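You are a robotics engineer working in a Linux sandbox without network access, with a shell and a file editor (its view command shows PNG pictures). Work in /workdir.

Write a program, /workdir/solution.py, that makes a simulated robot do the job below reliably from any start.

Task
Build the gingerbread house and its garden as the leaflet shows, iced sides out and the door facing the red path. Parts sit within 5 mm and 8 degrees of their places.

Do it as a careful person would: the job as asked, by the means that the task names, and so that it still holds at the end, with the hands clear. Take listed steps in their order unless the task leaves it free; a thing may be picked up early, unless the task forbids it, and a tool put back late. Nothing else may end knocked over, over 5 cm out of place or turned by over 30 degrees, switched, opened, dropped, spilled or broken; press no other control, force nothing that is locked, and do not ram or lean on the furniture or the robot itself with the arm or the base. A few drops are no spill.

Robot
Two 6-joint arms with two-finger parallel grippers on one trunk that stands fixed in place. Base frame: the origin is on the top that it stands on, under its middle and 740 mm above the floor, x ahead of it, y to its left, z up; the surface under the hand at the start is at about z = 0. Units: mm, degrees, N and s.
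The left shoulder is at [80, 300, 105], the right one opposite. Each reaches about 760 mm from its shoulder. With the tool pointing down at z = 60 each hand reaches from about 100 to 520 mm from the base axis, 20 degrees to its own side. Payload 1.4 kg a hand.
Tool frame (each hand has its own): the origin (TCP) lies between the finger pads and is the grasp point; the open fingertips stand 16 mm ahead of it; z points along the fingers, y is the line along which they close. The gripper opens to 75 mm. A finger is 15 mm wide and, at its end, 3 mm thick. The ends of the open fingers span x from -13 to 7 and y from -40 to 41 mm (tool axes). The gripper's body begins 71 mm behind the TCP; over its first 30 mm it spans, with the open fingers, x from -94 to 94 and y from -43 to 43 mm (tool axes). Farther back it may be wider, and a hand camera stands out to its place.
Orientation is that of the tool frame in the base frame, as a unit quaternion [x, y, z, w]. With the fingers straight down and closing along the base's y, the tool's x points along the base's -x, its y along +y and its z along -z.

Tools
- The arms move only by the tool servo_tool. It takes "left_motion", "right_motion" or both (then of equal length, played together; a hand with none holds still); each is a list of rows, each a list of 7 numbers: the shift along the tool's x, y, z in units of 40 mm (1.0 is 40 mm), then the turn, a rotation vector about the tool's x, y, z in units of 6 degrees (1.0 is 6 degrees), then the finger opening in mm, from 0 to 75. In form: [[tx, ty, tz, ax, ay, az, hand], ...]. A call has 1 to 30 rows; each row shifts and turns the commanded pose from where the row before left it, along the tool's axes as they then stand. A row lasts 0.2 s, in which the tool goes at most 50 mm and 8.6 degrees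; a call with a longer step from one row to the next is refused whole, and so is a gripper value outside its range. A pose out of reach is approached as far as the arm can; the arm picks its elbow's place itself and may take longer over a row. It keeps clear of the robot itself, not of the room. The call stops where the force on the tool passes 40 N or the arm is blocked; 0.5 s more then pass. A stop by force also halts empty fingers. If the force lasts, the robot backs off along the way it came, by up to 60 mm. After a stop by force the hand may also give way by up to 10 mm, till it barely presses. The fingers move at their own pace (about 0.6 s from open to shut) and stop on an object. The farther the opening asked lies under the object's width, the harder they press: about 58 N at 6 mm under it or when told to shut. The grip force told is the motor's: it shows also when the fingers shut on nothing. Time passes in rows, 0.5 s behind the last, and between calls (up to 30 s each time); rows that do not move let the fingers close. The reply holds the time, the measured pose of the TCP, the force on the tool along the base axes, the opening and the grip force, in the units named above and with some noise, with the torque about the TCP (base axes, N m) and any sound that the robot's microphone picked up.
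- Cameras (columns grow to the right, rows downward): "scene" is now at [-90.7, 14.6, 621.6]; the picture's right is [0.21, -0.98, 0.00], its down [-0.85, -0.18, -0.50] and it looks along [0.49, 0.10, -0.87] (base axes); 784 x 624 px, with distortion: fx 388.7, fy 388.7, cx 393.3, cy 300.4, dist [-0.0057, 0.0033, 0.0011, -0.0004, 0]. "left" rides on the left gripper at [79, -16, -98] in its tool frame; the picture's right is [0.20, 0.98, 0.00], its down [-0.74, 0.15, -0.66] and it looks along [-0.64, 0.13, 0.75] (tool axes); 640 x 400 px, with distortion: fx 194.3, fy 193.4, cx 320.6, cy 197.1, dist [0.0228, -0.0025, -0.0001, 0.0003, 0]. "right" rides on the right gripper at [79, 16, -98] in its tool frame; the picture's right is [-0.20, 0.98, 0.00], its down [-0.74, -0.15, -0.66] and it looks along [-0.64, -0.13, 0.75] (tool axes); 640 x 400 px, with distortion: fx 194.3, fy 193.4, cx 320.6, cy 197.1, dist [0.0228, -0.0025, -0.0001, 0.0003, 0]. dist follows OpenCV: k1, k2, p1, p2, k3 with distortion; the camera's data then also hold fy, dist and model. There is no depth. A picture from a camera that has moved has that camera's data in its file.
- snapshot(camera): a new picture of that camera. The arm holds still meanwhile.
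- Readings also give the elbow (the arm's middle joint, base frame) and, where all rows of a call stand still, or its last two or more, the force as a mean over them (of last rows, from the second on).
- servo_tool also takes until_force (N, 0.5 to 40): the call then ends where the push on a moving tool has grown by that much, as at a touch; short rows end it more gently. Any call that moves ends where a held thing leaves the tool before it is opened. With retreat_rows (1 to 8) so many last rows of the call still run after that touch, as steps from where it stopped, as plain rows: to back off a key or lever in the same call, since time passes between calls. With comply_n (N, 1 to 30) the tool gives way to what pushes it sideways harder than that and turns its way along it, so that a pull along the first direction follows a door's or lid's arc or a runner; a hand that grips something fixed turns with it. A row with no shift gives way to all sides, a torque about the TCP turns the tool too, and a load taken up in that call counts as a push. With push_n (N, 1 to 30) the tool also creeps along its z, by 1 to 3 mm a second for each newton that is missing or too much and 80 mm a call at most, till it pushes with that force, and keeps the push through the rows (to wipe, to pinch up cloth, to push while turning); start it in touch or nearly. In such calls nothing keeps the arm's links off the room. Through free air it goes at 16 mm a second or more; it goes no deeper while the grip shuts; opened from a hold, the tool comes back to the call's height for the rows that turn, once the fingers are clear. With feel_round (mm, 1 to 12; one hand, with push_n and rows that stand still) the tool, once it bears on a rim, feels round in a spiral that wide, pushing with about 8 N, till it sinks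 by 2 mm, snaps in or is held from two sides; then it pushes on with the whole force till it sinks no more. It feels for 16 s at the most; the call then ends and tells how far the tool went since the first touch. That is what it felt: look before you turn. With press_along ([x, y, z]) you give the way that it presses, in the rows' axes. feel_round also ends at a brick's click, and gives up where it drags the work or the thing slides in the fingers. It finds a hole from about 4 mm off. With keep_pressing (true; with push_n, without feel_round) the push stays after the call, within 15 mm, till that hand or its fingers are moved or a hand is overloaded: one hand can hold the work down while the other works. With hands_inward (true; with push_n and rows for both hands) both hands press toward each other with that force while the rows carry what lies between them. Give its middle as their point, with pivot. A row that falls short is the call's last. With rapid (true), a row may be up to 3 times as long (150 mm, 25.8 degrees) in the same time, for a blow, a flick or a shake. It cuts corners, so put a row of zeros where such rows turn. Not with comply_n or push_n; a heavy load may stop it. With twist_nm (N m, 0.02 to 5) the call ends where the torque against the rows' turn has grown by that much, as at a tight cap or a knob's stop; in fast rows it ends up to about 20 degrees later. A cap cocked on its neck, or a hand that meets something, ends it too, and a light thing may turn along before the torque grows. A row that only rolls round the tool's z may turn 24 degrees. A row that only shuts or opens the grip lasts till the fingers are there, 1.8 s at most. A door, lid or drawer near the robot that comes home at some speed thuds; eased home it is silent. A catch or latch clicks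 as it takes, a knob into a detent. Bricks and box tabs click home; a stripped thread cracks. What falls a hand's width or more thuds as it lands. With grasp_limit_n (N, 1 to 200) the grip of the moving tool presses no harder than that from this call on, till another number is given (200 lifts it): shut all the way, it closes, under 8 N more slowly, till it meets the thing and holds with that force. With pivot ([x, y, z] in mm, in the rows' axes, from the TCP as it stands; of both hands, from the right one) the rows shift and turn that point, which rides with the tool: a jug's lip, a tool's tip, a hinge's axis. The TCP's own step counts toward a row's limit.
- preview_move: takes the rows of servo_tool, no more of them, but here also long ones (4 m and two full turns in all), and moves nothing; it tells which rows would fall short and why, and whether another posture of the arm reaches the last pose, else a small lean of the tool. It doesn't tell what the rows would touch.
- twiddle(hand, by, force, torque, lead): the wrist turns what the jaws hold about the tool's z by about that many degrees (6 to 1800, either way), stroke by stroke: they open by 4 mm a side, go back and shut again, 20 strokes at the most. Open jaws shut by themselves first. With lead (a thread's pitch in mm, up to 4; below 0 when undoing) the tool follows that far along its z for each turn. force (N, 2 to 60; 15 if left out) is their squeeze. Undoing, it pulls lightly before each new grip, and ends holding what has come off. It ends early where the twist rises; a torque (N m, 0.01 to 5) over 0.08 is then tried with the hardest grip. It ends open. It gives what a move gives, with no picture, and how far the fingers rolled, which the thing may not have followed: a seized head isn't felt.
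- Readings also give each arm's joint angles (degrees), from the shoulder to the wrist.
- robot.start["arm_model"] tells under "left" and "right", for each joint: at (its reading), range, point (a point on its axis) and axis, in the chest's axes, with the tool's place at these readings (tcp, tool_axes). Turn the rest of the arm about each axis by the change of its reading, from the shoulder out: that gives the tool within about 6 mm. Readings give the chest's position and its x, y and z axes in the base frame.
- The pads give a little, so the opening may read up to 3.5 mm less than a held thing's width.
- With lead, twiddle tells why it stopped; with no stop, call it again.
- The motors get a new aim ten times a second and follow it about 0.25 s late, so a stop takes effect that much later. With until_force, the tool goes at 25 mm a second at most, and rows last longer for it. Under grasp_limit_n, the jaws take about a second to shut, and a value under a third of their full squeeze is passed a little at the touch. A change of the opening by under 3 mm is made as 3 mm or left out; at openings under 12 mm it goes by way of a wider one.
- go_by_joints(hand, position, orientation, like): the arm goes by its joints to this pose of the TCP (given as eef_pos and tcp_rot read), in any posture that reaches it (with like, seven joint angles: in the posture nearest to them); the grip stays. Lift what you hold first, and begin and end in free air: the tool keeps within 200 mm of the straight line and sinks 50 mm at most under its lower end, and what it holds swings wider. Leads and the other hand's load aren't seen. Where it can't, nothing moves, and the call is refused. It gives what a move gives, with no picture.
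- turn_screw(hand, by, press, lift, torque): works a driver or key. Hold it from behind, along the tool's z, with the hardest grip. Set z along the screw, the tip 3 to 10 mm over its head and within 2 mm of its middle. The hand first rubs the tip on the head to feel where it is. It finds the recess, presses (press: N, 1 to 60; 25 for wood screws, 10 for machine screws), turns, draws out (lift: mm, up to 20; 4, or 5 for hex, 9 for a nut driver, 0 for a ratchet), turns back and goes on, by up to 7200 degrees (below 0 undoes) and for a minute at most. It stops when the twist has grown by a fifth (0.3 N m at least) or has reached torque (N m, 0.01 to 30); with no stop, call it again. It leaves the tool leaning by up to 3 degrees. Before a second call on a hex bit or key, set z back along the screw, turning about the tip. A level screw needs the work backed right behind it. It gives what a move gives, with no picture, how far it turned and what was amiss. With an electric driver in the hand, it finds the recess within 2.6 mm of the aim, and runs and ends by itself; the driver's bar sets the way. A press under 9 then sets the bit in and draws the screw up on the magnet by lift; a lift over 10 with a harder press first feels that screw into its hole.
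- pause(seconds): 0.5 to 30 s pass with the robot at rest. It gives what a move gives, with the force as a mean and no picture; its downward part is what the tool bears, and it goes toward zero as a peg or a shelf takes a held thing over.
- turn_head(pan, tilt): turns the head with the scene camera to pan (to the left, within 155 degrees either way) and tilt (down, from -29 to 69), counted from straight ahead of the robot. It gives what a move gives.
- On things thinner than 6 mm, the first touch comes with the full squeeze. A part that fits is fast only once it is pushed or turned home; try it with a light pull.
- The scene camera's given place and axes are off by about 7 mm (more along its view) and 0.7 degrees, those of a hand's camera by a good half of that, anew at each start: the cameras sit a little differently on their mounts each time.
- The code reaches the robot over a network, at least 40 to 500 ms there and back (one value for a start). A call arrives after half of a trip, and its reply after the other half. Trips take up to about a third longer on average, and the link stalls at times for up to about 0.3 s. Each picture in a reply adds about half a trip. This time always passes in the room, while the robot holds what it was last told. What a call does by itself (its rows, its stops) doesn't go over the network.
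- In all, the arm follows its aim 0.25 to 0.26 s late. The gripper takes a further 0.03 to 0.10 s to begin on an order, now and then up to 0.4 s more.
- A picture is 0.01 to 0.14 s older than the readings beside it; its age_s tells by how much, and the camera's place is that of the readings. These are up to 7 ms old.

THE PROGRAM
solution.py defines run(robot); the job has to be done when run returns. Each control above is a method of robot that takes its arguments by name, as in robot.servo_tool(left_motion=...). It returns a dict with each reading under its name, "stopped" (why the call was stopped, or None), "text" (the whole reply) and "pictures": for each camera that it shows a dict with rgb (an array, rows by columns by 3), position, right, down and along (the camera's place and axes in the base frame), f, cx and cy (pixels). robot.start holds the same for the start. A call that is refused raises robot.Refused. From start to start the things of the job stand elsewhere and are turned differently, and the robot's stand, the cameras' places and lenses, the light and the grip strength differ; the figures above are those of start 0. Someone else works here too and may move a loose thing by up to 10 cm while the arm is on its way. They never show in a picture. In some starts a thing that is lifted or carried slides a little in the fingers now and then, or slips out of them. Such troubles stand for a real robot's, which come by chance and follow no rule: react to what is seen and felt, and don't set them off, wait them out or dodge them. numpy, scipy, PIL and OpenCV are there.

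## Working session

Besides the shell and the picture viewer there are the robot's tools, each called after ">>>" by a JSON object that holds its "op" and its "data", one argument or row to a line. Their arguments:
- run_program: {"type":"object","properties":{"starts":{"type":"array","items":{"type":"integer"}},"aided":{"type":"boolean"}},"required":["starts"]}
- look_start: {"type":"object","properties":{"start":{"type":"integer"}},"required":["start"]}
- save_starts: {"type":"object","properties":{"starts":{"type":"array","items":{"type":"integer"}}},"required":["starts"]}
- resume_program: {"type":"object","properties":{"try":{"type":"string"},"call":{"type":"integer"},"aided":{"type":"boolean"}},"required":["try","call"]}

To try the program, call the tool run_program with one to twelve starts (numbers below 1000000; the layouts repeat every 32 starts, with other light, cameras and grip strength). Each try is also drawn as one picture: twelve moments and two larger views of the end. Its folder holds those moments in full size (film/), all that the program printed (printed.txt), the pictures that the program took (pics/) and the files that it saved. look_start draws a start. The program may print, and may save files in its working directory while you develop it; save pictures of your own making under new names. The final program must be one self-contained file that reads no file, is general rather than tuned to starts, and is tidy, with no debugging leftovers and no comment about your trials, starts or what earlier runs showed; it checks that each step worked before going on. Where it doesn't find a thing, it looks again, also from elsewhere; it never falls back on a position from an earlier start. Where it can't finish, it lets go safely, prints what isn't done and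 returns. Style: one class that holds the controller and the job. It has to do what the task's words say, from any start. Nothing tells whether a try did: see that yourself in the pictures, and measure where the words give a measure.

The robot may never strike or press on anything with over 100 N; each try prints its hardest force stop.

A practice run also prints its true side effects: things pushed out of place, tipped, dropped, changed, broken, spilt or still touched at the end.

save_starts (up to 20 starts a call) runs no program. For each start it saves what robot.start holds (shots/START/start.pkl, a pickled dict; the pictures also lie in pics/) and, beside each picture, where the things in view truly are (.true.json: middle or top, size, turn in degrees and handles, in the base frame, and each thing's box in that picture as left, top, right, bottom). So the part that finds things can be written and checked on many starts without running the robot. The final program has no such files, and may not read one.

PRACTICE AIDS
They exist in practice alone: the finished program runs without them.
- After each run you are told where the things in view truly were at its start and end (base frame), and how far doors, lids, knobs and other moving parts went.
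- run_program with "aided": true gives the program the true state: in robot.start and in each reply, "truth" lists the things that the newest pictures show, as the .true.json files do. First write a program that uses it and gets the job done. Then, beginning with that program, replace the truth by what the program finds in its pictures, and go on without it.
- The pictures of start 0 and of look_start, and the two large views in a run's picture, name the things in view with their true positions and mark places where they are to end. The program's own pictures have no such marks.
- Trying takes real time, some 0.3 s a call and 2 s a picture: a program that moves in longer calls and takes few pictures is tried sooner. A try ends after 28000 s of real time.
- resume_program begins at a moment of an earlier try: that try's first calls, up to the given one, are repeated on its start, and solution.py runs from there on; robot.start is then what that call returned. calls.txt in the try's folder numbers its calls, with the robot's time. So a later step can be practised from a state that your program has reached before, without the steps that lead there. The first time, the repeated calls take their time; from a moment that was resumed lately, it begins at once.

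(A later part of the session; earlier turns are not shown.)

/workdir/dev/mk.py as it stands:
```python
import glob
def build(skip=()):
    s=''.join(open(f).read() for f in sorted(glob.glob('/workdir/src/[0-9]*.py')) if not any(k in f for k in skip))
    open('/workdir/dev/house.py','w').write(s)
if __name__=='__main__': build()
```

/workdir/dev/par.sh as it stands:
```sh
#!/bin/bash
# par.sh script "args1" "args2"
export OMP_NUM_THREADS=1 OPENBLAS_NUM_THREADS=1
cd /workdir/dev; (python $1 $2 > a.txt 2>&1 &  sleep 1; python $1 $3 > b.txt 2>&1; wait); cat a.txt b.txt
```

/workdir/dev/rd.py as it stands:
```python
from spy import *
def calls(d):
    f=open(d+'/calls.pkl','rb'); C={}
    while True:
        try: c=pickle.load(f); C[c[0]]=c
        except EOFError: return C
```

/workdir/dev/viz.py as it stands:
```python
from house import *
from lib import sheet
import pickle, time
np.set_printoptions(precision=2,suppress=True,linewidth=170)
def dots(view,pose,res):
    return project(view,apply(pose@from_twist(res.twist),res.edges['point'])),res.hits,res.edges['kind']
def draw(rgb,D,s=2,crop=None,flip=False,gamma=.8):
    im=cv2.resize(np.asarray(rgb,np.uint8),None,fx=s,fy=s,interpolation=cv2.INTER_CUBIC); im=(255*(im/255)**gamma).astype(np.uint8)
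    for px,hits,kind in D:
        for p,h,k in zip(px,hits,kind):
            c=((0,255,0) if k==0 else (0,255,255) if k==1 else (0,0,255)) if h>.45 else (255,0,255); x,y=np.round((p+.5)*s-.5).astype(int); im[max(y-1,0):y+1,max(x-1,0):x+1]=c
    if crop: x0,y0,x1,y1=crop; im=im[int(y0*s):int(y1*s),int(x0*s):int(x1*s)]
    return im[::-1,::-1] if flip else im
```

```bash
cd /workdir; cat src/7_motion.py
```

```text
    # ------------------------------------------------------------ moving

    def read(self, reply):
        for hand, arm in self.arms.items():
            self.track_arm(arm, read_joints(hand, reply))
            arm.width, arm.squeeze = reply[hand + "_gripper_width"], reply[hand + "_grip_force"]

    def has_hold(self, arm):
        return arm.width > 2.5 and arm.squeeze > 3.5

    def rows(self, arm, path):
        poses = tool_pose(arm.side, np.vstack([arm.command, path]))
        steps = [to_twist(step) / ROW_UNITS for step in inverse(poses[:-1]) @ poses[1:]]
        return {arm.name + "_motion": [[*map(float, step), float(arm.opening)] for step in steps]}

    def permitted(self, arm, path):
        """Whether the robot can follow the path without meeting itself."""
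        picks = np.linspace(0, len(path) - 1, min(len(path), 30)).round().astype(int)
        return "would meet" not in self.robot.preview_move(**self.rows(arm, path[picks]))["text"]

    def play(self, arm, path, **options):
        """Commands the joint angles of the path, one row each."""
        arm.parked = False
        for start in range(0, len(path), 30):
            piece = path[start:start + 30]
            reply = self.robot.servo_tool(**self.rows(arm, piece), **options)
            self.read(reply)
            arm.command = piece[-1]
            short = "out of reach" in reply["text"]
            for halted in self.arms.values() if reply["stopped"] else [arm] * short:
                halted.command, halted.trust = halted.joints, 0.0
            for holder in self.arms.values():
                if holder.held and not self.has_hold(holder):
                    self.lose(holder)
            if reply["stopped"]:
                raise Trouble(f"the {arm.name} arm {reply['stopped']}")
            if short:
                raise Hemmed(f"the {arm.name} arm fell short")

    def shaken(self, path, strengths):
        """The path with a dither that frees the joints from their friction."""
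        dither = np.outer(strengths * (-1.0) ** np.arange(len(path)), DITHER)
        room = np.maximum(np.minimum(path - JOINT_LOW, JOINT_HIGH - path), 0)
        return path + np.clip(dither, -room, room)

    def settle(self, arm, path, strengths, free=True):
        """Plays the path, and lets the dither die away at its end so that the arm rests where it is told to be. In
        free air that also shows where the robot takes its command to be, which is otherwise only summed up."""
        rest = np.tile(path[-1], (8, 1))
        self.play(arm, self.shaken(np.vstack([path, rest]), np.r_[np.broadcast_to(strengths, len(path)), np.linspace(1, 0, 8)]))
        if free:
            miss = arm.joints - arm.command
            arm.command, arm.trust = arm.command + (1 - arm.trust * (length(miss * JOINT_REACH) < 5)) * miss, 0.6

    def glide(self, arm, pose, step=7.0, free=True):
        """Takes the tool along a straight line to the pose."""
        start = self.arm_pose(arm, arm.command)
        twist = to_twist(inverse(start) @ pose)
        count = int(max(length(twist[:3]) / step, length(twist[3:]) / (1.8 * DEGREE))) + 1
        path = np.array([self.aim(arm, start @ from_twist(share * twist)) for share in np.arange(1, count + 1) / count])
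        if joint_room(path, bend=6).min() < 0:
            raise Trouble(f"the {arm.name} arm cannot reach that far")
        self.settle(arm, path, 0.85, free)

    def obstacles(self, *ignored):
        things = self.known() + [part for part in self.parts if part.ghost and not part.found]
        things = [thing for thing in things if not any(thing is other for other in ignored)]
        return self.surroundings + [(thing.shape, self.where(thing)) for thing in things]

    def clearance(self, balls, obstacles, robot=TRUNK_BALLS, most=45.0, table=True):
        """The least gap, up to a limit, between each set of balls and the table, the obstacles and the robot."""
        centres, radii = balls[..., :3].reshape(-1, 3), balls[..., 3].ravel()
        gaps = np.minimum(centres[:, 2] - radii, most) if table else np.full(len(radii), most)
        low, high = centres - (radii + most)[:, None], centres + (radii + most)[:, None]
        floor, roof = low.min(0), high.max(0)
        for form, pose in obstacles:
            hull = apply(pose, form.hull)
            if (hull.min(0) < roof).all() and (hull.max(0) > floor).all():
                near = np.flatnonzero(((low < hull.max(0)) & (high > hull.min(0))).all(1))
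                gaps[near] = np.minimum(gaps[near], surface_distance(form, apply(inverse(pose), centres[near])) - radii[near])
        for *centre, radius in robot[((robot[:, :3] + robot[:, 3:] > floor) & (robot[:, :3] - robot[:, 3:] < roof)).all(1)]:
            near = np.flatnonzero((low[:, 2] < centre[2] + radius) & (np.abs(centres[:, 1] - centre[1]) < radius + 2 * most))
            gaps[near] = np.minimum(gaps[near], length(centres[near] - centre) - radius - radii[near])
        return gaps.reshape(balls.shape[:-1]).min(-1)

    def self_gap(self, arm, joints, both=True):
        """The room between the hand's bounds and the robot, with or without its other arm, at each posture."""
        other = self.other(arm)
        robot = [link_balls(other.side, other.joints), carried(tool_pose(other.side, other.joints), HAND_BOUNDS)]
        robot = np.vstack([TRUNK_BALLS, *robot * both])
        balls = np.concatenate([carried(tool_pose(arm.side, joints), HAND_BOUNDS), link_balls(arm.side, joints)[:, 4:]], 1)
        return np.minimum(self.clearance(balls, [], robot, table=False), fold_gap(arm.side, joints, HAND_BOUNDS))

    def arm_clearance(self, arm, joints, berth=0.0):
        """The room around the arm and what it holds at each of these joint readings; the robot itself is given
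        a wider berth if asked."""
        own = self.self_gap(arm, joints) + 14 - berth
        joints = joints + self.joint_error(arm, joints.mean(0))
        balls = hand_balls(arm.side, arm.width if arm.held else max(arm.width, arm.opening))
        if arm.held:
            balls = np.vstack([balls, specks(apply(arm.jaws.pose @ arm.held.pose, arm.held.shape.hull))])
        tools, folded = from_twist(arm.errors[24:]) @ tool_pose(arm.side, joints), fold_gap(arm.side, joints, balls)
        balls = np.concatenate([carried(tools, balls), link_balls(arm.side, joints)[:, 4:]], 1)
        other = self.other(arm)
        robot = [TRUNK_BALLS, link_balls(other.side, other.joints), carried(self.where(other), HAND_BOUNDS)]
        return np.min([self.clearance(balls, self.obstacles(arm.held), np.vstack(robot)), 2 * folded, own], 0)

    def leg(self, arm, start, goal, ends, berth):
        """Closely spaced joint readings from start to goal, the room at each, and a cost that grows with tightness.
        Less room will do near the ends of the whole way, given as (tool position, room there)."""
        distance = length((goal - start) * JOINT_REACH)
        path = np.linspace(start, goal, int(distance / 14) + 2)
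        gaps, tips = self.arm_clearance(arm, path, berth), tool_pose(arm.side, path)[:, :3, 3]
        needed = np.min([np.minimum(min(0.6 * gap, gap - 2) + 0.04 * length(tips - tip), 14) for tip, gap in ends], 0)
        tightness = np.mean((np.maximum(30 - gaps, 0) / 8) ** 2)
        return Record(path=path, gaps=gaps, cost=30 + distance * (1 + tightness) if (gaps > needed).all() else np.inf)

    def raised(self, arm, joints):
        """Postures with the tool higher up."""
        pose = tool_pose(arm.side, joints)
        lifted = solve_joints(arm.side, shift(0, 0, np.array([25, 55, 90, 140])) @ pose)
        backed = solve_joints(arm.side, pose @ shift(0, 0, np.array([-35, -80])))
        leaned = joints + [(0, -s, e, p, 0, 0) for s, e, p in ((5, 1, 0), (10, 4, 2), (17, 7, 0), (28, 14, 0))]
        upright = [(joints[0] + pan, *fold, 0, joints[5]) for pan in (-20, 0, 20) for fold in ((-25, 85, 80), (5, 55, 80))]
        return np.vstack([lifted, backed, leaned, upright])

    def route(self, arm, goal, berth):
        """A clear way through joint space: the cheapest chain of legs over raised and random postures."""
        nodes = np.array([arm.command, goal])
        ends = list(zip(tool_pose(arm.side, nodes)[:, :3, 3], self.arm_clearance(arm, nodes, berth)))
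        extra, legs = np.vstack([self.raised(arm, joints) for joints in nodes]), {}
        for _ in range(5):
            extra = extra[joint_room(extra) > 2]
            if len(extra):
                nodes = np.vstack([nodes, extra[self.arm_clearance(arm, extra, berth) > min(ends[0][1], ends[1][1], 14) - 1]])
            guesses = cdist(nodes * JOINT_REACH, nodes * JOINT_REACH) + 30
            heights = tool_pose(arm.side, nodes)[:, 2, 3]
            doubts = 0.05 + np.exp(-(heights + heights[:, None]) / 160)
            for trial in range(70):
                costs = guesses * (1 + trial * doubts)
                for pair, leg in legs.items():
                    costs[pair] = leg.cost
                before, chain = dijkstra(costs, indices=0, return_predecessors=True)[1], [1]
                while chain[0] > 0:
                    chain.insert(0, before[chain[0]])
                if chain[0] < 0:
                    break
                untried = [pair for pair in zip(chain, chain[1:]) if pair not in legs]
                if not untried:
                    return [legs[pair] for pair in zip(chain, chain[1:])]
                for pair in untried:
                    legs[pair] = self.leg(arm, *nodes[list(pair)], ends, berth)
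            extra = nodes[self.random.integers(len(nodes), size=30)]
            extra = extra + self.random.normal((0, -6, 2, 0, 0, 0), 10, (30, 6)) * self.random.uniform(0.2, 1.3, (30, 1))
        raise Hemmed(f"no clear way for the {arm.name} arm")

    def paced(self, arm, legs):
        """Rows of joint readings and the room there; slow where there is little room, and toward the end."""
        rows = []
        for leg in legs:
            poses = tool_pose(arm.side, leg.path)
            steps = inverse(poses[:-1]) @ poses[1:]
            sweeps = Rotation.from_matrix(steps[:, :3, :3]).magnitude() / DEGREE
            gaps = np.minimum(leg.gaps[1:], leg.gaps[:-1])
            times = np.max([length(steps[:, :3, 3]) / np.clip(gaps, 8, 42), sweeps / np.clip(gaps / 4, 2.5, 7.5),
                            np.abs(np.diff(leg.path[:, :3], axis=0)).max(1) / 5], 0)
            if leg is legs[-1]:
                times *= 1 + 2 * np.exp(-np.cumsum(times[::-1])[::-1] / 0.8)
            clock = np.r_[0, np.cumsum(times + 1e-6)]
            ticks = np.linspace(0, clock[-1], int(clock[-1]) + 2)[1:]
            rows += list(np.transpose([np.interp(ticks, clock, column) for column in np.c_[leg.path, leg.gaps].T]))
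        return np.array(rows)

    def back_off(self, arm):
        """Moves the arm a little away from the robot itself, if it is near it."""
        if self.self_gap(arm, arm.command[None])[0] < 18:
            goals = arm.command + np.clip(self.random.normal(0, 15, (300, 6)) / JOINT_REACH, -6, 6)
            goals = goals[(joint_room(goals) > 1) & (self.arm_clearance(arm, goals) > self.arm_clearance(arm, arm.command[None]))]
            for goal in goals[np.argsort(-self.self_gap(arm, goals))][:8] if len(goals) else ():
                path = np.linspace(arm.command, goal, 4)[1:]
                if self.permitted(arm, path):
                    return self.play(arm, path)

    def travel(self, arm, goal, settle=False, beyond=()):
        """Goes to the joint readings by a clear way, with dither where there is little room. The robot has to
        permit that way, and the postures beyond it."""
        for berth in (0, 15, 30):
            rows = self.paced(arm, self.route(arm, goal, berth))
            if self.permitted(arm, np.vstack([rows[:, :6], *beyond])):
                break
            self.back_off(arm)
        else:
            raise Hemmed(f"the {arm.name} arm would meet the robot")
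        strengths = np.r_[0.6 * (rows[:-1, 6] < 13), 0]
        arm.way_back = np.vstack([rows[-2::-1, :6], arm.command])
        if settle:
            self.settle(arm, rows[:, :6], strengths)
        else:
            self.play(arm, self.shaken(rows[:, :6], strengths))

    def park(self, arm):
        if not arm.parked:
            self.travel(arm, PARK * [arm.side, 1, 1, 1, 1, 1])
            arm.parked = True

    def make_room(self, arm):
        if not self.other(arm).held:
            self.park(self.other(arm))

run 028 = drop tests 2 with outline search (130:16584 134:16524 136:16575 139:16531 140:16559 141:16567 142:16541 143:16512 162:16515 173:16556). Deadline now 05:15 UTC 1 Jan
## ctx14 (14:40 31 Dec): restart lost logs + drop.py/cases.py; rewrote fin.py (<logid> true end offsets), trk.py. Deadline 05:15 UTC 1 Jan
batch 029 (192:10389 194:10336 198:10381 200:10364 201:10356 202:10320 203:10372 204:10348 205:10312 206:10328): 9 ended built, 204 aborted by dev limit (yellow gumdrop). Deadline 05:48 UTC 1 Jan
```

```bash
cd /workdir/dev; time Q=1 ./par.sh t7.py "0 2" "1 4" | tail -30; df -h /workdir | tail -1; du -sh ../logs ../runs
```

```text
0 roof:L25~T wall:l20~back ga orangel:r31~T redloll:l25 uppertr:r26~right u  [] 53s
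2 wall:l18~front g backgab:l24~front g redloll:r37~T  [] 34s
1 roof:l24~T wall:l19~back ga orangel:R49~T redloll:r28~T uppertr:r27~right u  [] 54s
4 wall:l19~front g backgab:l24~front g orangel:r39  [] 33s
/dev/vda        252G  6.5G   75G   8% /
3.5G	../logs
1.5G	../runs
real	1m28.924s
user	2m46.948s
sys	0m1.823s
```

>>> {"op": "run_program", "data": {
  "starts": [204,224,225,226,227,228,229,231,235,239],
  "aided": true
}}

```text
start 204: the program ran to its end; ended at 2492 s after 1288 calls; force stops 0; side effects: none; picture: runs/030_start204/film.png
truly, at the start (base frame, mm): snow board middle [335.0, 164.0, 9.0], turned -82.0 degrees; front gable middle [402.0, 562.0, 68.0], turned -5.0 degrees; side wall middle [390.0, 436.0, 40.0], turned -5.0 degrees; roof panel middle [254.0, 126.0, 31.0], turned 17.0 degrees; lower tree half middle [457.0, -39.0, 39.0], turned 0.0 degrees; upper tree half middle [457.0, -167.0, 45.0], turned 0.0 degrees; garden fence middle [381.0, -39.0, 27.0], turned 0.0 degrees; back gable middle [396.0, 500.0, 68.0], turned -5.0 degrees; side wall middle [384.0, 372.0, 40.0], turned -5.0 degrees; roof panel middle [220.0, 578.0, 29.0], turned 45.0 degrees; lower tree half middle [457.0, -103.0, 39.0], turned 0.0 degrees; upper tree half middle [457.0, -231.0, 45.0], turned 0.0 degrees; garden fence middle [381.0, -103.0, 27.0], turned 0.0 degrees; gingerbread man middle [381.0, -167.0, 37.0], turned 0.0 degrees; candy stick middle [235.0, -135.0, 26.0], turned -90.0 degrees; red lollipop middle [543.0, -119.0, 8.0], turned 6.0 degrees
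truly, at the end (base frame, mm): snow board middle [335.0, 164.0, 9.0], turned -82.0 degrees; front gable middle [302.0, 159.0, 70.0], turned -82.0 degrees; roof panel middle [358.0, 211.0, 108.0], turned 99.0 degrees; lower tree half middle [269.0, 262.0, 41.0], turned -82.0 degrees; upper tree half middle [270.0, 261.0, 59.0], turned 8.0 degrees; garden fence middle [238.0, 202.0, 29.0], turned -81.0 degrees; back gable middle [421.0, 177.0, 70.0], turned 98.0 degrees; roof panel middle [368.0, 126.0, 108.0], turned 99.0 degrees; lower tree half middle [298.0, 53.0, 41.0], turned 98.0 degrees; upper tree half middle [297.0, 53.0, 59.0], turned 8.0 degrees; garden fence middle [253.0, 99.0, 29.0], turned 99.0 degrees; gingerbread man middle [246.0, 152.0, 39.0], turned 98.0 degrees; candy stick middle [364.0, 168.0, 140.0], turned 9.0 degrees; red lollipop middle [339.0, 273.0, 40.0], turned -7.0 degrees; orange lollipop middle [392.0, 283.0, 40.0], turned -36.0 degrees; yellow gumdrop middle [353.0, 55.0, 21.0], turned 171.0 degrees
LOG /workdir/logs/31161600_11710
The house and its garden are built.
EMPTY [] real 3098

start 224: the program ran to its end; ended at 1807 s after 950 calls; force stops 0; side effects: none; picture: runs/030_start224/film.png
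truly, at the start (base frame, mm): snow board middle [360.0, 160.0, 9.0], turned -88.0 degrees; front gable middle [387.0, 574.0, 68.0], turned 3.0 degrees; side wall middle [394.0, 448.0, 40.0], turned 3.0 degrees; roof panel middle [220.0, 268.0, 26.0], turned -75.0 degrees; lower tree half middle [457.0, -39.0, 39.0], turned 0.0 degrees; upper tree half middle [457.0, -167.0, 45.0], turned 0.0 degrees; garden fence middle [381.0, -39.0, 27.0], turned 0.0 degrees; back gable middle [391.0, 512.0, 68.0], turned 3.0 degrees; side wall middle [398.0, 384.0, 40.0], turned 3.0 degrees; roof panel middle [261.0, 616.0, 26.0], turned -175.0 degrees; lower tree half middle [457.0, -103.0, 39.0], turned 0.0 degrees; upper tree half middle [457.0, -231.0, 45.0], turned 0.0 degrees; garden fence middle [381.0, -103.0, 27.0], turned 0.0 degrees; gingerbread man middle [381.0, -167.0, 37.0], turned 0.0 degrees; candy stick middle [235.0, -135.0, 26.0], turned -90.0 degrees; red lollipop middle [171.0, -137.0, 8.0], turned 142.0 degrees
truly, at the end (base frame, mm): snow board middle [360.0, 160.0, 9.0], turned -88.0 degrees; front gable middle [327.0, 159.0, 70.0], turned -88.0 degrees; roof panel middle [389.0, 118.0, 108.0], turned 92.0 degrees; lower tree half middle [304.0, 265.0, 41.0], turned -88.0 degrees; upper tree half middle [304.0, 266.0, 59.0], turned 2.0 degrees; garden fence middle [269.0, 209.0, 29.0], turned -88.0 degrees; back gable middle [448.0, 163.0, 70.0], turned 92.0 degrees; roof panel middle [388.0, 204.0, 108.0], turned 92.0 degrees; lower tree half middle [311.0, 53.0, 41.0], turned 92.0 degrees; upper tree half middle [311.0, 53.0, 59.0], turned 2.0 degrees; garden fence middle [271.0, 105.0, 29.0], turned 93.0 degrees; gingerbread man middle [271.0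, 157.0, 39.0], turned 92.0 degrees; candy stick middle [390.0, 161.0, 140.0], turned 2.0 degrees; red lollipop middle [377.0, 269.0, 40.0], turned 140.0 degrees; orange lollipop middle [431.0, 270.0, 40.0], turned 41.0 degrees; yellow gumdrop middle [366.0, 50.0, 21.0], turned 28.0 degrees
LOG /workdir/logs/31161618_11746
The house and its garden are built.
EMPTY [] real 2223

start 225: the program ran to its end; ended at 1873 s after 1004 calls; force stops 0; side effects: none; picture: runs/030_start225/film.png
truly, at the start (base frame, mm): snow board middle [308.0, 167.0, 9.0], turned -93.0 degrees; front gable middle [416.0, 550.0, 68.0], turned -3.0 degrees; side wall middle [409.0, 424.0, 40.0], turned -3.0 degrees; roof panel middle [236.0, 312.0, 30.0], turned -133.0 degrees; lower tree half middle [457.0, -39.0, 39.0], turned 0.0 degrees; upper tree half middle [457.0, -167.0, 45.0], turned 0.0 degrees; garden fence middle [381.0, -39.0, 27.0], turned 0.0 degrees; back gable middle [412.0, 488.0, 68.0], turned -3.0 degrees; side wall middle [405.0, 360.0, 40.0], turned -3.0 degrees; roof panel middle [216.0, 613.0, 26.0], turned -135.0 degrees; lower tree half middle [457.0, -103.0, 39.0], turned 0.0 degrees; upper tree half middle [457.0, -231.0, 45.0], turned 0.0 degrees; garden fence middle [381.0, -103.0, 27.0], turned 0.0 degrees; gingerbread man middle [381.0, -167.0, 37.0], turned 0.0 degrees; candy stick middle [235.0, -135.0, 26.0], turned -90.0 degrees; red lollipop middle [427.0, -279.0, 16.0], turned -35.0 degrees
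truly, at the end (base frame, mm): snow board middle [308.0, 167.0, 9.0], turned -93.0 degrees; front gable middle [275.0, 169.0, 70.0], turned -94.0 degrees; roof panel middle [333.0, 122.0, 108.0], turned 86.0 degrees; lower tree half middle [263.0, 277.0, 41.0], turned -93.0 degrees; upper tree half middle [263.0, 277.0, 59.0], turned -3.0 degrees; garden fence middle [222.0, 225.0, 29.0], turned -93.0 degrees; back gable middle [395.0, 161.0, 70.0], turned 87.0 degrees; roof panel middle [339.0, 208.0, 108.0], turned 86.0 degrees; lower tree half middle [250.0, 65.0, 41.0], turned 87.0 degrees; upper tree half middle [249.0, 65.0, 59.0], turned -4.0 degrees; garden fence middle [215.0, 119.0, 29.0], turned 86.0 degrees; gingerbread man middle [218.0, 171.0, 39.0], turned 86.0 degrees; candy stick middle [337.0, 165.0, 140.0], turned -4.0 degrees; red lollipop middle [335.0, 274.0, 40.0], turned -83.0 degrees; orange lollipop middle [390.0, 270.0, 40.0], turned -1.0 degrees; yellow gumdrop middle [305.0, 58.0, 21.0], turned -71.0 degrees
LOG /workdir/logs/31161601_11726
The house and its garden are built.
EMPTY [] real 2246

start 226: the program ran to its end; ended at 1754 s after 940 calls; force stops 0; side effects: none; picture: runs/030_start226/film.png
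truly, at the start (base frame, mm): snow board middle [327.0, -120.0, 9.0], turned -92.0 degrees; front gable middle [426.0, 266.0, 68.0], turned -2.0 degrees; side wall middle [421.0, 140.0, 40.0], turned -2.0 degrees; roof panel middle [161.0, 89.0, 25.0], turned 31.0 degrees; lower tree half middle [457.0, -339.0, 39.0], turned 0.0 degrees; upper tree half middle [457.0, -467.0, 45.0], turned 0.0 degrees; garden fence middle [381.0, -339.0, 27.0], turned 0.0 degrees; back gable middle [424.0, 204.0, 68.0], turned -2.0 degrees; side wall middle [419.0, 76.0, 40.0], turned -2.0 degrees; roof panel middle [234.0, 312.0, 28.0], turned 178.0 degrees; lower tree half middle [457.0, -403.0, 39.0], turned 0.0 degrees; upper tree half middle [457.0, -531.0, 45.0], turned 0.0 degrees; garden fence middle [381.0, -403.0, 27.0], turned 0.0 degrees; gingerbread man middle [381.0, -467.0, 37.0], turned 0.0 degrees; candy stick middle [235.0, -435.0, 26.0], turned -90.0 degrees; red lollipop middle [490.0, -634.0, 8.0], turned 140.0 degrees
truly, at the end (base frame, mm): snow board middle [327.0, -120.0, 9.0], turned -92.0 degrees; front gable middle [295.0, -118.0, 70.0], turned -92.0 degrees; roof panel middle [354.0, -163.0, 108.0], turned -92.0 degrees; lower tree half middle [279.0, -11.0, 41.0], turned 88.0 degrees; upper tree half middle [279.0, -11.0, 59.0], turned -2.0 degrees; garden fence middle [239.0, -65.0, 29.0], turned 88.0 degrees; back gable middle [414.0, -122.0, 70.0], turned 88.0 degrees; roof panel middle [358.0, -77.0, 108.0], turned 88.0 degrees; lower tree half middle [272.0, -223.0, 41.0], turned 88.0 degrees; upper tree half middle [272.0, -223.0, 59.0], turned -1.0 degrees; garden fence middle [236.0, -170.0, 29.0], turned 88.0 degrees; gingerbread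 man middle [238.0, -116.0, 39.0], turned 88.0 degrees; candy stick middle [355.0, -120.0, 140.0], turned -2.0 degrees; red lollipop middle [352.0, -12.0, 40.0], turned 109.0 degrees; orange lollipop middle [406.0, -14.0, 40.0], turned 58.0 degrees; yellow gumdrop middle [326.0, -230.0, 21.0], turned 43.0 degrees
LOG /workdir/logs/31161632_11787
The house and its garden are built.
EMPTY [] real 2093

start 227: the program ran to its end; ended at 2287 s after 1108 calls; force stops 0; side effects: none; picture: runs/030_start227/film.png
truly, at the start (base frame, mm): snow board middle [345.0, 160.0, 9.0], turned -90.0 degrees; front gable middle [408.0, 548.0, 68.0], turned 3.0 degrees; side wall middle [414.0, 421.0, 40.0], turned 3.0 degrees; roof panel middle [391.0, 87.0, 31.0], turned 176.0 degrees; lower tree half middle [457.0, -39.0, 39.0], turned 0.0 degrees; upper tree half middle [457.0, -167.0, 45.0], turned 0.0 degrees; garden fence middle [381.0, -39.0, 27.0], turned 0.0 degrees; back gable middle [411.0, 485.0, 68.0], turned 3.0 degrees; side wall middle [417.0, 357.0, 40.0], turned 3.0 degrees; roof panel middle [224.0, 536.0, 29.0], turned -100.0 degrees; lower tree half middle [457.0, -103.0, 39.0], turned 0.0 degrees; upper tree half middle [457.0, -231.0, 45.0], turned 0.0 degrees; garden fence middle [381.0, -103.0, 27.0], turned 0.0 degrees; gingerbread man middle [381.0, -167.0, 37.0], turned 0.0 degrees; candy stick middle [235.0, -135.0, 26.0], turned -90.0 degrees; red lollipop middle [553.0, -143.0, 8.0], turned 130.0 degrees
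truly, at the end (base frame, mm): snow board middle [345.0, 160.0, 9.0], turned -90.0 degrees; front gable middle [312.0, 160.0, 70.0], turned -90.0 degrees; roof panel middle [374.0, 117.0, 108.0], turned -90.0 degrees; lower tree half middle [293.0, 265.0, 41.0], turned -90.0 degrees; upper tree half middle [293.0, 265.0, 59.0], turned 0.0 degrees; garden fence middle [255.0, 213.0, 29.0], turned -90.0 degrees; back gable middle [433.0, 160.0, 70.0], turned 90.0 degrees; roof panel middle [373.0, 203.0, 108.0], turned -90.0 degrees; lower tree half middle [293.0, 54.0, 41.0], turned 90.0 degrees; upper tree half middle [293.0, 53.0, 59.0], turned 0.0 degrees; garden fence middle [255.0, 107.0, 29.0], turned 90.0 degrees; gingerbread man middle [256.0, 161.0, 39.0], turned 90.0 degrees; candy stick middle [374.0, 160.0, 140.0], turned 0.0 degrees; red lollipop middle [365.0, 268.0, 40.0], turned 172.0 degrees; orange lollipop middle [420.0, 268.0, 40.0], turned 50.0 degrees; yellow gumdrop middle [348.0, 49.0, 21.0], turned -152.0 degrees
LOG /workdir/logs/31161601_11718
The house and its garden are built.
EMPTY [] real 2734

start 228: the program ran to its end; ended at 2173 s after 1062 calls; force stops 0; side effects: none; picture: runs/030_start228/film.png
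truly, at the start (base frame, mm): snow board middle [353.0, -136.0, 9.0], turned -90.0 degrees; front gable middle [402.0, 274.0, 68.0], turned -4.0 degrees; side wall middle [392.0, 147.0, 40.0], turned -4.0 degrees; roof panel middle [243.0, -95.0, 30.0], turned 76.0 degrees; lower tree half middle [457.0, -339.0, 39.0], turned 0.0 degrees; upper tree half middle [457.0, -467.0, 45.0], turned 0.0 degrees; garden fence middle [381.0, -339.0, 27.0], turned 0.0 degrees; back gable middle [397.0, 211.0, 68.0], turned -4.0 degrees; side wall middle [387.0, 84.0, 40.0], turned -4.0 degrees; roof panel middle [249.0, 255.0, 29.0], turned -94.0 degrees; lower tree half middle [457.0, -403.0, 39.0], turned 0.0 degrees; upper tree half middle [457.0, -531.0, 45.0], turned 0.0 degrees; garden fence middle [381.0, -403.0, 27.0], turned 0.0 degrees; gingerbread man middle [381.0, -467.0, 37.0], turned 0.0 degrees; candy stick middle [235.0, -435.0, 26.0], turned -90.0 degrees; red lollipop middle [343.0, -648.0, 8.0], turned 87.0 degrees
truly, at the end (base frame, mm): snow board middle [353.0, -136.0, 9.0], turned -90.0 degrees; front gable middle [320.0, -135.0, 70.0], turned -91.0 degrees; roof panel middle [380.0, -178.0, 108.0], turned -90.0 degrees; lower tree half middle [301.0, -29.0, 41.0], turned 90.0 degrees; upper tree half middle [301.0, -29.0, 59.0], turned 0.0 degrees; garden fence middle [263.0, -84.0, 29.0], turned 90.0 degrees; back gable middle [440.0, -136.0, 70.0], turned 89.0 degrees; roof panel middle [381.0, -93.0, 108.0], turned -90.0 degrees; lower tree half middle [301.0, -242.0, 41.0], turned 90.0 degrees; upper tree half middle [302.0, -241.0, 59.0], turned -1.0 degrees; garden fence middle [263.0, -188.0, 29.0], turned 90.0 degrees; gingerbread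 man middle [264.0, -136.0, 39.0], turned 90.0 degrees; candy stick middle [379.0, -135.0, 140.0], turned 0.0 degrees; red lollipop middle [373.0, -29.0, 40.0], turned 109.0 degrees; orange lollipop middle [429.0, -28.0, 40.0], turned 40.0 degrees; yellow gumdrop middle [356.0, -245.0, 21.0], turned -151.0 degrees
LOG /workdir/logs/31161620_11764
The house and its garden are built.
EMPTY [] real 2573

start 229: the program ran to its end; ended at 1736 s after 967 calls; force stops 0; side effects: none; picture: runs/030_start229/film.png
truly, at the start (base frame, mm): snow board middle [356.0, -233.0, 9.0], turned -97.0 degrees; front gable middle [422.0, 179.0, 68.0], turned 1.0 degrees; side wall middle [424.0, 53.0, 40.0], turned 1.0 degrees; roof panel middle [395.0, -191.0, 31.0], turned -60.0 degrees; lower tree half middle [457.0, -439.0, 39.0], turned 0.0 degrees; upper tree half middle [457.0, -567.0, 45.0], turned 0.0 degrees; garden fence middle [381.0, -439.0, 27.0], turned 0.0 degrees; back gable middle [423.0, 117.0, 68.0], turned 1.0 degrees; side wall middle [426.0, -11.0, 40.0], turned 1.0 degrees; roof panel middle [206.0, 96.0, 29.0], turned -126.0 degrees; lower tree half middle [457.0, -503.0, 39.0], turned 0.0 degrees; upper tree half middle [457.0, -631.0, 45.0], turned 0.0 degrees; garden fence middle [381.0, -503.0, 27.0], turned 0.0 degrees; gingerbread man middle [381.0, -567.0, 37.0], turned 0.0 degrees; candy stick middle [235.0, -535.0, 26.0], turned -90.0 degrees; red lollipop middle [291.0, -731.0, 8.0], turned 36.0 degrees
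truly, at the end (base frame, mm): snow board middle [356.0, -233.0, 9.0], turned -97.0 degrees; front gable middle [322.0, -230.0, 70.0], turned -97.0 degrees; side wall middle [389.0, -185.0, 42.0], turned 174.0 degrees; roof panel middle [377.0, -279.0, 108.0], turned -97.0 degrees; lower tree half middle [318.0, -122.0, 41.0], turned 83.0 degrees; upper tree half middle [318.0, -122.0, 59.0], turned -7.0 degrees; garden fence middle [273.0, -171.0, 29.0], turned 83.0 degrees; back gable middle [442.0, -243.0, 70.0], turned 83.0 degrees; roof panel middle [388.0, -194.0, 108.0], turned -97.0 degrees; lower tree half middle [292.0, -333.0, 41.0], turned 83.0 degrees; upper tree half middle [293.0, -334.0, 59.0], turned -7.0 degrees; garden fence middle [260.0, -275.0, 29.0], turned 83.0 degrees; gingerbread man middle [267.0, -223.0, 39.0], turned 81.0 degrees; candy stick middle [383.0, -237.0, 140.0], turned -7.0 degrees; red lollipop middle [389.0, -129.0, 40.0], turned 79.0 degrees; orange lollipop middle [443.0, -136.0, 40.0], turned 90.0 degrees
LOG /workdir/logs/31161601_11734
The house and its garden are built.
EMPTY [] real 2146

start 231: the program ran to its end; ended at 2065 s after 995 calls; force stops 0; side effects: none; picture: runs/030_start231/film.png
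truly, at the start (base frame, mm): snow board middle [341.0, 159.0, 9.0], turned -85.0 degrees; front gable middle [406.0, 562.0, 68.0], turned -7.0 degrees; side wall middle [391.0, 436.0, 40.0], turned -7.0 degrees; roof panel middle [293.0, 148.0, 31.0], turned 127.0 degrees; lower tree half middle [457.0, -39.0, 39.0], turned 0.0 degrees; upper tree half middle [457.0, -167.0, 45.0], turned 0.0 degrees; garden fence middle [381.0, -39.0, 27.0], turned 0.0 degrees; back gable middle [398.0, 500.0, 68.0], turned -7.0 degrees; side wall middle [383.0, 373.0, 40.0], turned -7.0 degrees; roof panel middle [229.0, 643.0, 25.0], turned -3.0 degrees; lower tree half middle [457.0, -103.0, 39.0], turned 0.0 degrees; upper tree half middle [457.0, -231.0, 45.0], turned 0.0 degrees; garden fence middle [381.0, -103.0, 27.0], turned 0.0 degrees; gingerbread man middle [381.0, -167.0, 37.0], turned 0.0 degrees; candy stick middle [235.0, -135.0, 26.0], turned -90.0 degrees; red lollipop middle [113.0, 7.0, 8.0], turned -85.0 degrees
truly, at the end (base frame, mm): snow board middle [341.0, 159.0, 9.0], turned -85.0 degrees; front gable middle [307.0, 157.0, 70.0], turned -86.0 degrees; roof panel middle [371.0, 119.0, 108.0], turned 94.0 degrees; lower tree half middle [280.0, 260.0, 41.0], turned -85.0 degrees; upper tree half middle [279.0, 261.0, 59.0], turned 5.0 degrees; garden fence middle [247.0, 204.0, 29.0], turned -85.0 degrees; back gable middle [427.0, 166.0, 70.0], turned 94.0 degrees; roof panel middle [366.0, 204.0, 108.0], turned -86.0 degrees; lower tree half middle [296.0, 48.0, 41.0], turned 94.0 degrees; upper tree half middle [295.0, 47.0, 59.0], turned 4.0 degrees; garden fence middle [255.0, 99.0, 29.0], turned 95.0 degrees; gingerbread man middle [251.0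, 152.0, 39.0], turned 94.0 degrees; candy stick middle [369.0, 161.0, 140.0], turned 4.0 degrees; red lollipop middle [352.0, 267.0, 40.0], turned -13.0 degrees; orange lollipop middle [406.0, 272.0, 40.0], turned 44.0 degrees; yellow gumdrop middle [352.0, 49.0, 21.0], turned 33.0 degrees
LOG /workdir/logs/31161631_11778
The house and its garden are built.
EMPTY [] real 2447

start 235: the program ran to its end; ended at 2116 s after 1017 calls; force stops 0; side effects: none; picture: runs/030_start235/film.png
truly, at the start (base frame, mm): snow board middle [332.0, 150.0, 9.0], turned -90.0 degrees; front gable middle [420.0, 539.0, 68.0], turned 0.0 degrees; side wall middle [419.0, 413.0, 40.0], turned 0.0 degrees; roof panel middle [243.0, 275.0, 31.0], turned 120.0 degrees; lower tree half middle [457.0, -39.0, 39.0], turned 0.0 degrees; upper tree half middle [457.0, -167.0, 45.0], turned 0.0 degrees; garden fence middle [381.0, -39.0, 27.0], turned 0.0 degrees; back gable middle [419.0, 477.0, 68.0], turned 0.0 degrees; side wall middle [419.0, 349.0, 40.0], turned 0.0 degrees; roof panel middle [206.0, 559.0, 29.0], turned 2.0 degrees; lower tree half middle [457.0, -103.0, 39.0], turned 0.0 degrees; upper tree half middle [457.0, -231.0, 45.0], turned 0.0 degrees; garden fence middle [381.0, -103.0, 27.0], turned 0.0 degrees; gingerbread man middle [381.0, -167.0, 37.0], turned 0.0 degrees; candy stick middle [235.0, -135.0, 26.0], turned -90.0 degrees; red lollipop middle [424.0, -266.0, 18.0], turned 29.0 degrees
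truly, at the end (base frame, mm): snow board middle [332.0, 150.0, 9.0], turned -90.0 degrees; front gable middle [299.0, 152.0, 70.0], turned -90.0 degrees; side wall middle [360.0, 201.0, 42.0], turned 180.0 degrees; roof panel middle [360.0, 108.0, 108.0], turned -90.0 degrees; lower tree half middle [282.0, 256.0, 41.0], turned -90.0 degrees; upper tree half middle [282.0, 255.0, 59.0], turned 0.0 degrees; garden fence middle [242.0, 203.0, 29.0], turned -90.0 degrees; back gable middle [420.0, 151.0, 70.0], turned 90.0 degrees; roof panel middle [361.0, 194.0, 108.0], turned -90.0 degrees; lower tree half middle [280.0, 46.0, 41.0], turned 90.0 degrees; upper tree half middle [280.0, 46.0, 59.0], turned 0.0 degrees; garden fence middle [242.0, 99.0, 29.0], turned 89.0 degrees; gingerbread man middle [243.0, 151.0, 39.0], turned 90.0 degrees; candy stick middle [359.0, 151.0, 140.0], turned 0.0 degrees; red lollipop middle [353.0, 258.0, 40.0], turned 154.0 degrees; orange lollipop middle [408.0, 258.0, 40.0], turned 2.0 degrees
LOG /workdir/logs/31161620_11770
The house and its garden are built.
EMPTY [] real 2453

start 239: the program ran to its end; ended at 1697 s after 837 calls; force stops 0; side effects: none; picture: runs/030_start239/film.png
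truly, at the start (base frame, mm): snow board middle [309.0, -149.0, 9.0], turned -92.0 degrees; front gable middle [409.0, 278.0, 68.0], turned 5.0 degrees; side wall middle [419.0, 152.0, 40.0], turned 5.0 degrees; roof panel middle [147.0, 92.0, 24.0], turned -63.0 degrees; lower tree half middle [457.0, -339.0, 39.0], turned 0.0 degrees; upper tree half middle [457.0, -467.0, 45.0], turned 0.0 degrees; garden fence middle [381.0, -339.0, 27.0], turned 0.0 degrees; back gable middle [414.0, 216.0, 68.0], turned 5.0 degrees; side wall middle [424.0, 88.0, 40.0], turned 5.0 degrees; roof panel middle [252.0, 310.0, 26.0], turned -74.0 degrees; lower tree half middle [457.0, -403.0, 39.0], turned 0.0 degrees; upper tree half middle [457.0, -531.0, 45.0], turned 0.0 degrees; garden fence middle [381.0, -403.0, 27.0], turned 0.0 degrees; gingerbread man middle [381.0, -467.0, 37.0], turned 0.0 degrees; candy stick middle [235.0, -435.0, 26.0], turned -90.0 degrees; red lollipop middle [186.0, -520.0, 15.0], turned -22.0 degrees
truly, at the end (base frame, mm): snow board middle [309.0, -149.0, 9.0], turned -92.0 degrees; front gable middle [276.0, -147.0, 70.0], turned -92.0 degrees; roof panel middle [336.0, -192.0, 108.0], turned 88.0 degrees; lower tree half middle [260.0, -40.0, 41.0], turned 88.0 degrees; upper tree half middle [260.0, -41.0, 59.0], turned -2.0 degrees; garden fence middle [220.0, -95.0, 29.0], turned 88.0 degrees; back gable middle [396.0, -150.0, 70.0], turned 89.0 degrees; roof panel middle [339.0, -106.0, 108.0], turned -92.0 degrees; lower tree half middle [254.0, -253.0, 41.0], turned 88.0 degrees; upper tree half middle [255.0, -253.0, 59.0], turned 0.0 degrees; garden fence middle [217.0, -199.0, 29.0], turned 89.0 degrees; gingerbread man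 middle [219.0, -146.0, 39.0], turned 88.0 degrees; candy stick middle [336.0, -149.0, 140.0], turned -2.0 degrees; red lollipop middle [331.0, -42.0, 40.0], turned 66.0 degrees; orange lollipop middle [386.0, -43.0, 40.0], turned 113.0 degrees; yellow gumdrop middle [309.0, -258.0, 21.0], turned -148.0 degrees
LOG /workdir/logs/31161619_11754
The house and its garden are built.
EMPTY [] real 2055
```

```bash
cd /workdir/dev; cp house.py ../backup/house_030.py; python fin.py 11710 11746 11726 11787 11718 11764 11734 11778 11770 11754
```

```text
11710 1288 orange lollipop [-3  2 -1] t3 y0; green gumdrop:?; purple gumdrop:?; yellow gumdrop:?
11746 950 green gumdrop:?; purple gumdrop:?; yellow gumdrop:?; **candy stick [ 1  0 -2] t22 y0
11726 1004 green gumdrop:?; purple gumdrop:?; yellow gumdrop:?
11787 940 **left wall [   1 -103    0] t0 y0
11718 1108 green gumdrop:?; purple gumdrop:?; yellow gumdrop:?
11764 1062 **left wall [  -2 -104    0] t0 y0; yellow gumdrop:?; candy stick [-3  1 -2] t0 y0
11734 967 front gable [-3 -1  0] t0 y0; green gumdrop:?; purple gumdrop:?; yellow gumdrop:?
11778 995 front gable [-3  1  0] t0 y-1; green gumdrop:?; purple gumdrop:?; yellow gumdrop:?; right lower tree half [-3  0 -1] t0 y-1; right upper tree half [-4 -1  0] t0 y-1
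11770 1017 front gable [-2  2  0] t0 y0; green gumdrop:?; purple gumdrop:?; right lower tree half [ 0  2 -1] t0 y0
11754 837 **left wall [   0 -103    0] t0 y1; orange lollipop [-2  1 -1] t0 y0; red lollipop [-3  0 -1] t0 y0; green gumdrop:?
```

```bash
cd /workdir/logs; for k in 11710 11746 11726 11787 11718 11764 11734 11778 11770 11754; do d=$(ls -d *_$k); echo "== $k moves $(grep -c ' MOVE ' $d/log.txt)"; grep -E 'TROUBLE|TURNED|gone|HEMMED' $d/log.txt | cut -c1-140; grep ' MOVE ' $d/log.txt | awk '{printf "%s ", $4 $5}' | sed 's/\[[^ ]*//g'; echo; done
```

```text
== 11710 moves 33
358 t696 TROUBLE the left arm fell short
363 t703 HEMMED left 18
364 t703 HEMMED left 18
365 t703 HEMMED left 18
365 t703 TROUBLE the left arm would meet the robot
860 t1666 TROUBLE the roof is not where it was seen
roof wall wall wall backgable backgable frontgable orangelollipop orangelollipop orangelollipop orangelollipop orangelollipop redlollipop redlollipop redlollipop orangelollipop greengumdrop purplegumdrop yellowgumdrop yellowgumdrop roof roof roof roof candystick lowertree lowertree uppertree uppertree uppertree fence fence man 
== 11746 moves 26
607 t1132 TROUBLE the roof is not where it was seen
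roof wall wall wall backgable backgable frontgable orangelollipop orangelollipop redlollipop redlollipop greengumdrop purplegumdrop yellowgumdrop roof roof roof candystick lowertree lowertree uppertree uppertree uppertree fence fence man 
== 11726 moves 27
104 t180 TROUBLE the roof is not where it was seen
606 t1130 TROUBLE the roof is not where it was seen
roof roof wall wall wall backgable frontgable orangelollipop orangelollipop redlollipop redlollipop redlollipop greengumdrop purplegumdrop yellowgumdrop roof roof roof candystick lowertree lowertree uppertree uppertree uppertree fence fence man 
== 11787 moves 24
340 t652 TURNED
473 t918 TURNED
wall wall wall backgable backgable frontgable orangelollipop orangelollipop orangelollipop redlollipop redlollipop greengumdrop purplegumdrop yellowgumdrop roof roof candystick lowertree lowertree uppertree uppertree fence fence man 
== 11718 moves 27
451 t946 TURNED
461 t971 TURNED
466 t985 TURNED
470 t991 TURNED
479 t1004 TURNED
536 t1118 TURNED
roof yellowgumdrop wall wall wall backgable frontgable orangelollipop orangelollipop redlollipop redlollipop redlollipop redlollipop greengumdrop purplegumdrop yellowgumdrop roof roof candystick lowertree lowertree uppertree uppertree uppertree fence fence man 
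== 11764 moves 26
585 t1192 TURNED
roof wall wall wall backgable backgable frontgable orangelollipop redlollipop redlollipop orangelollipop orangelollipop greengumdrop purplegumdrop yellowgumdrop yellowgumdrop roof roof candystick lowertree lowertree uppertree uppertree fence fence man 
== 11734 moves 24
roof wall wall wall backgable frontgable orangelollipop redlollipop redlollipop orangelollipop orangelollipop greengumdrop purplegumdrop yellowgumdrop roof roof candystick lowertree lowertree uppertree uppertree fence fence man 
== 11778 moves 25
431 t884 TURNED
roof wall wall wall backgable frontgable orangelollipop orangelollipop orangelollipop redlollipop redlollipop greengumdrop purplegumdrop yellowgumdrop roof roof candystick lowertree lowertree uppertree uppertree uppertree fence fence man 
== 11770 moves 26
621 t1301 TROUBLE the roof slipped out of the left hand
roof yellowgumdrop wall wall wall backgable frontgable orangelollipop orangelollipop redlollipop redlollipop greengumdrop purplegumdrop yellowgumdrop roof roof roof candystick lowertree lowertree uppertree uppertree uppertree fence fence man 
== 11754 moves 23
wall wall wall backgable backgable frontgable orangelollipop orangelollipop redlollipop redlollipop greengumdrop purplegumdrop yellowgumdrop roof roof candystick lowertree lowertree uppertree uppertree fence fence man 
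```

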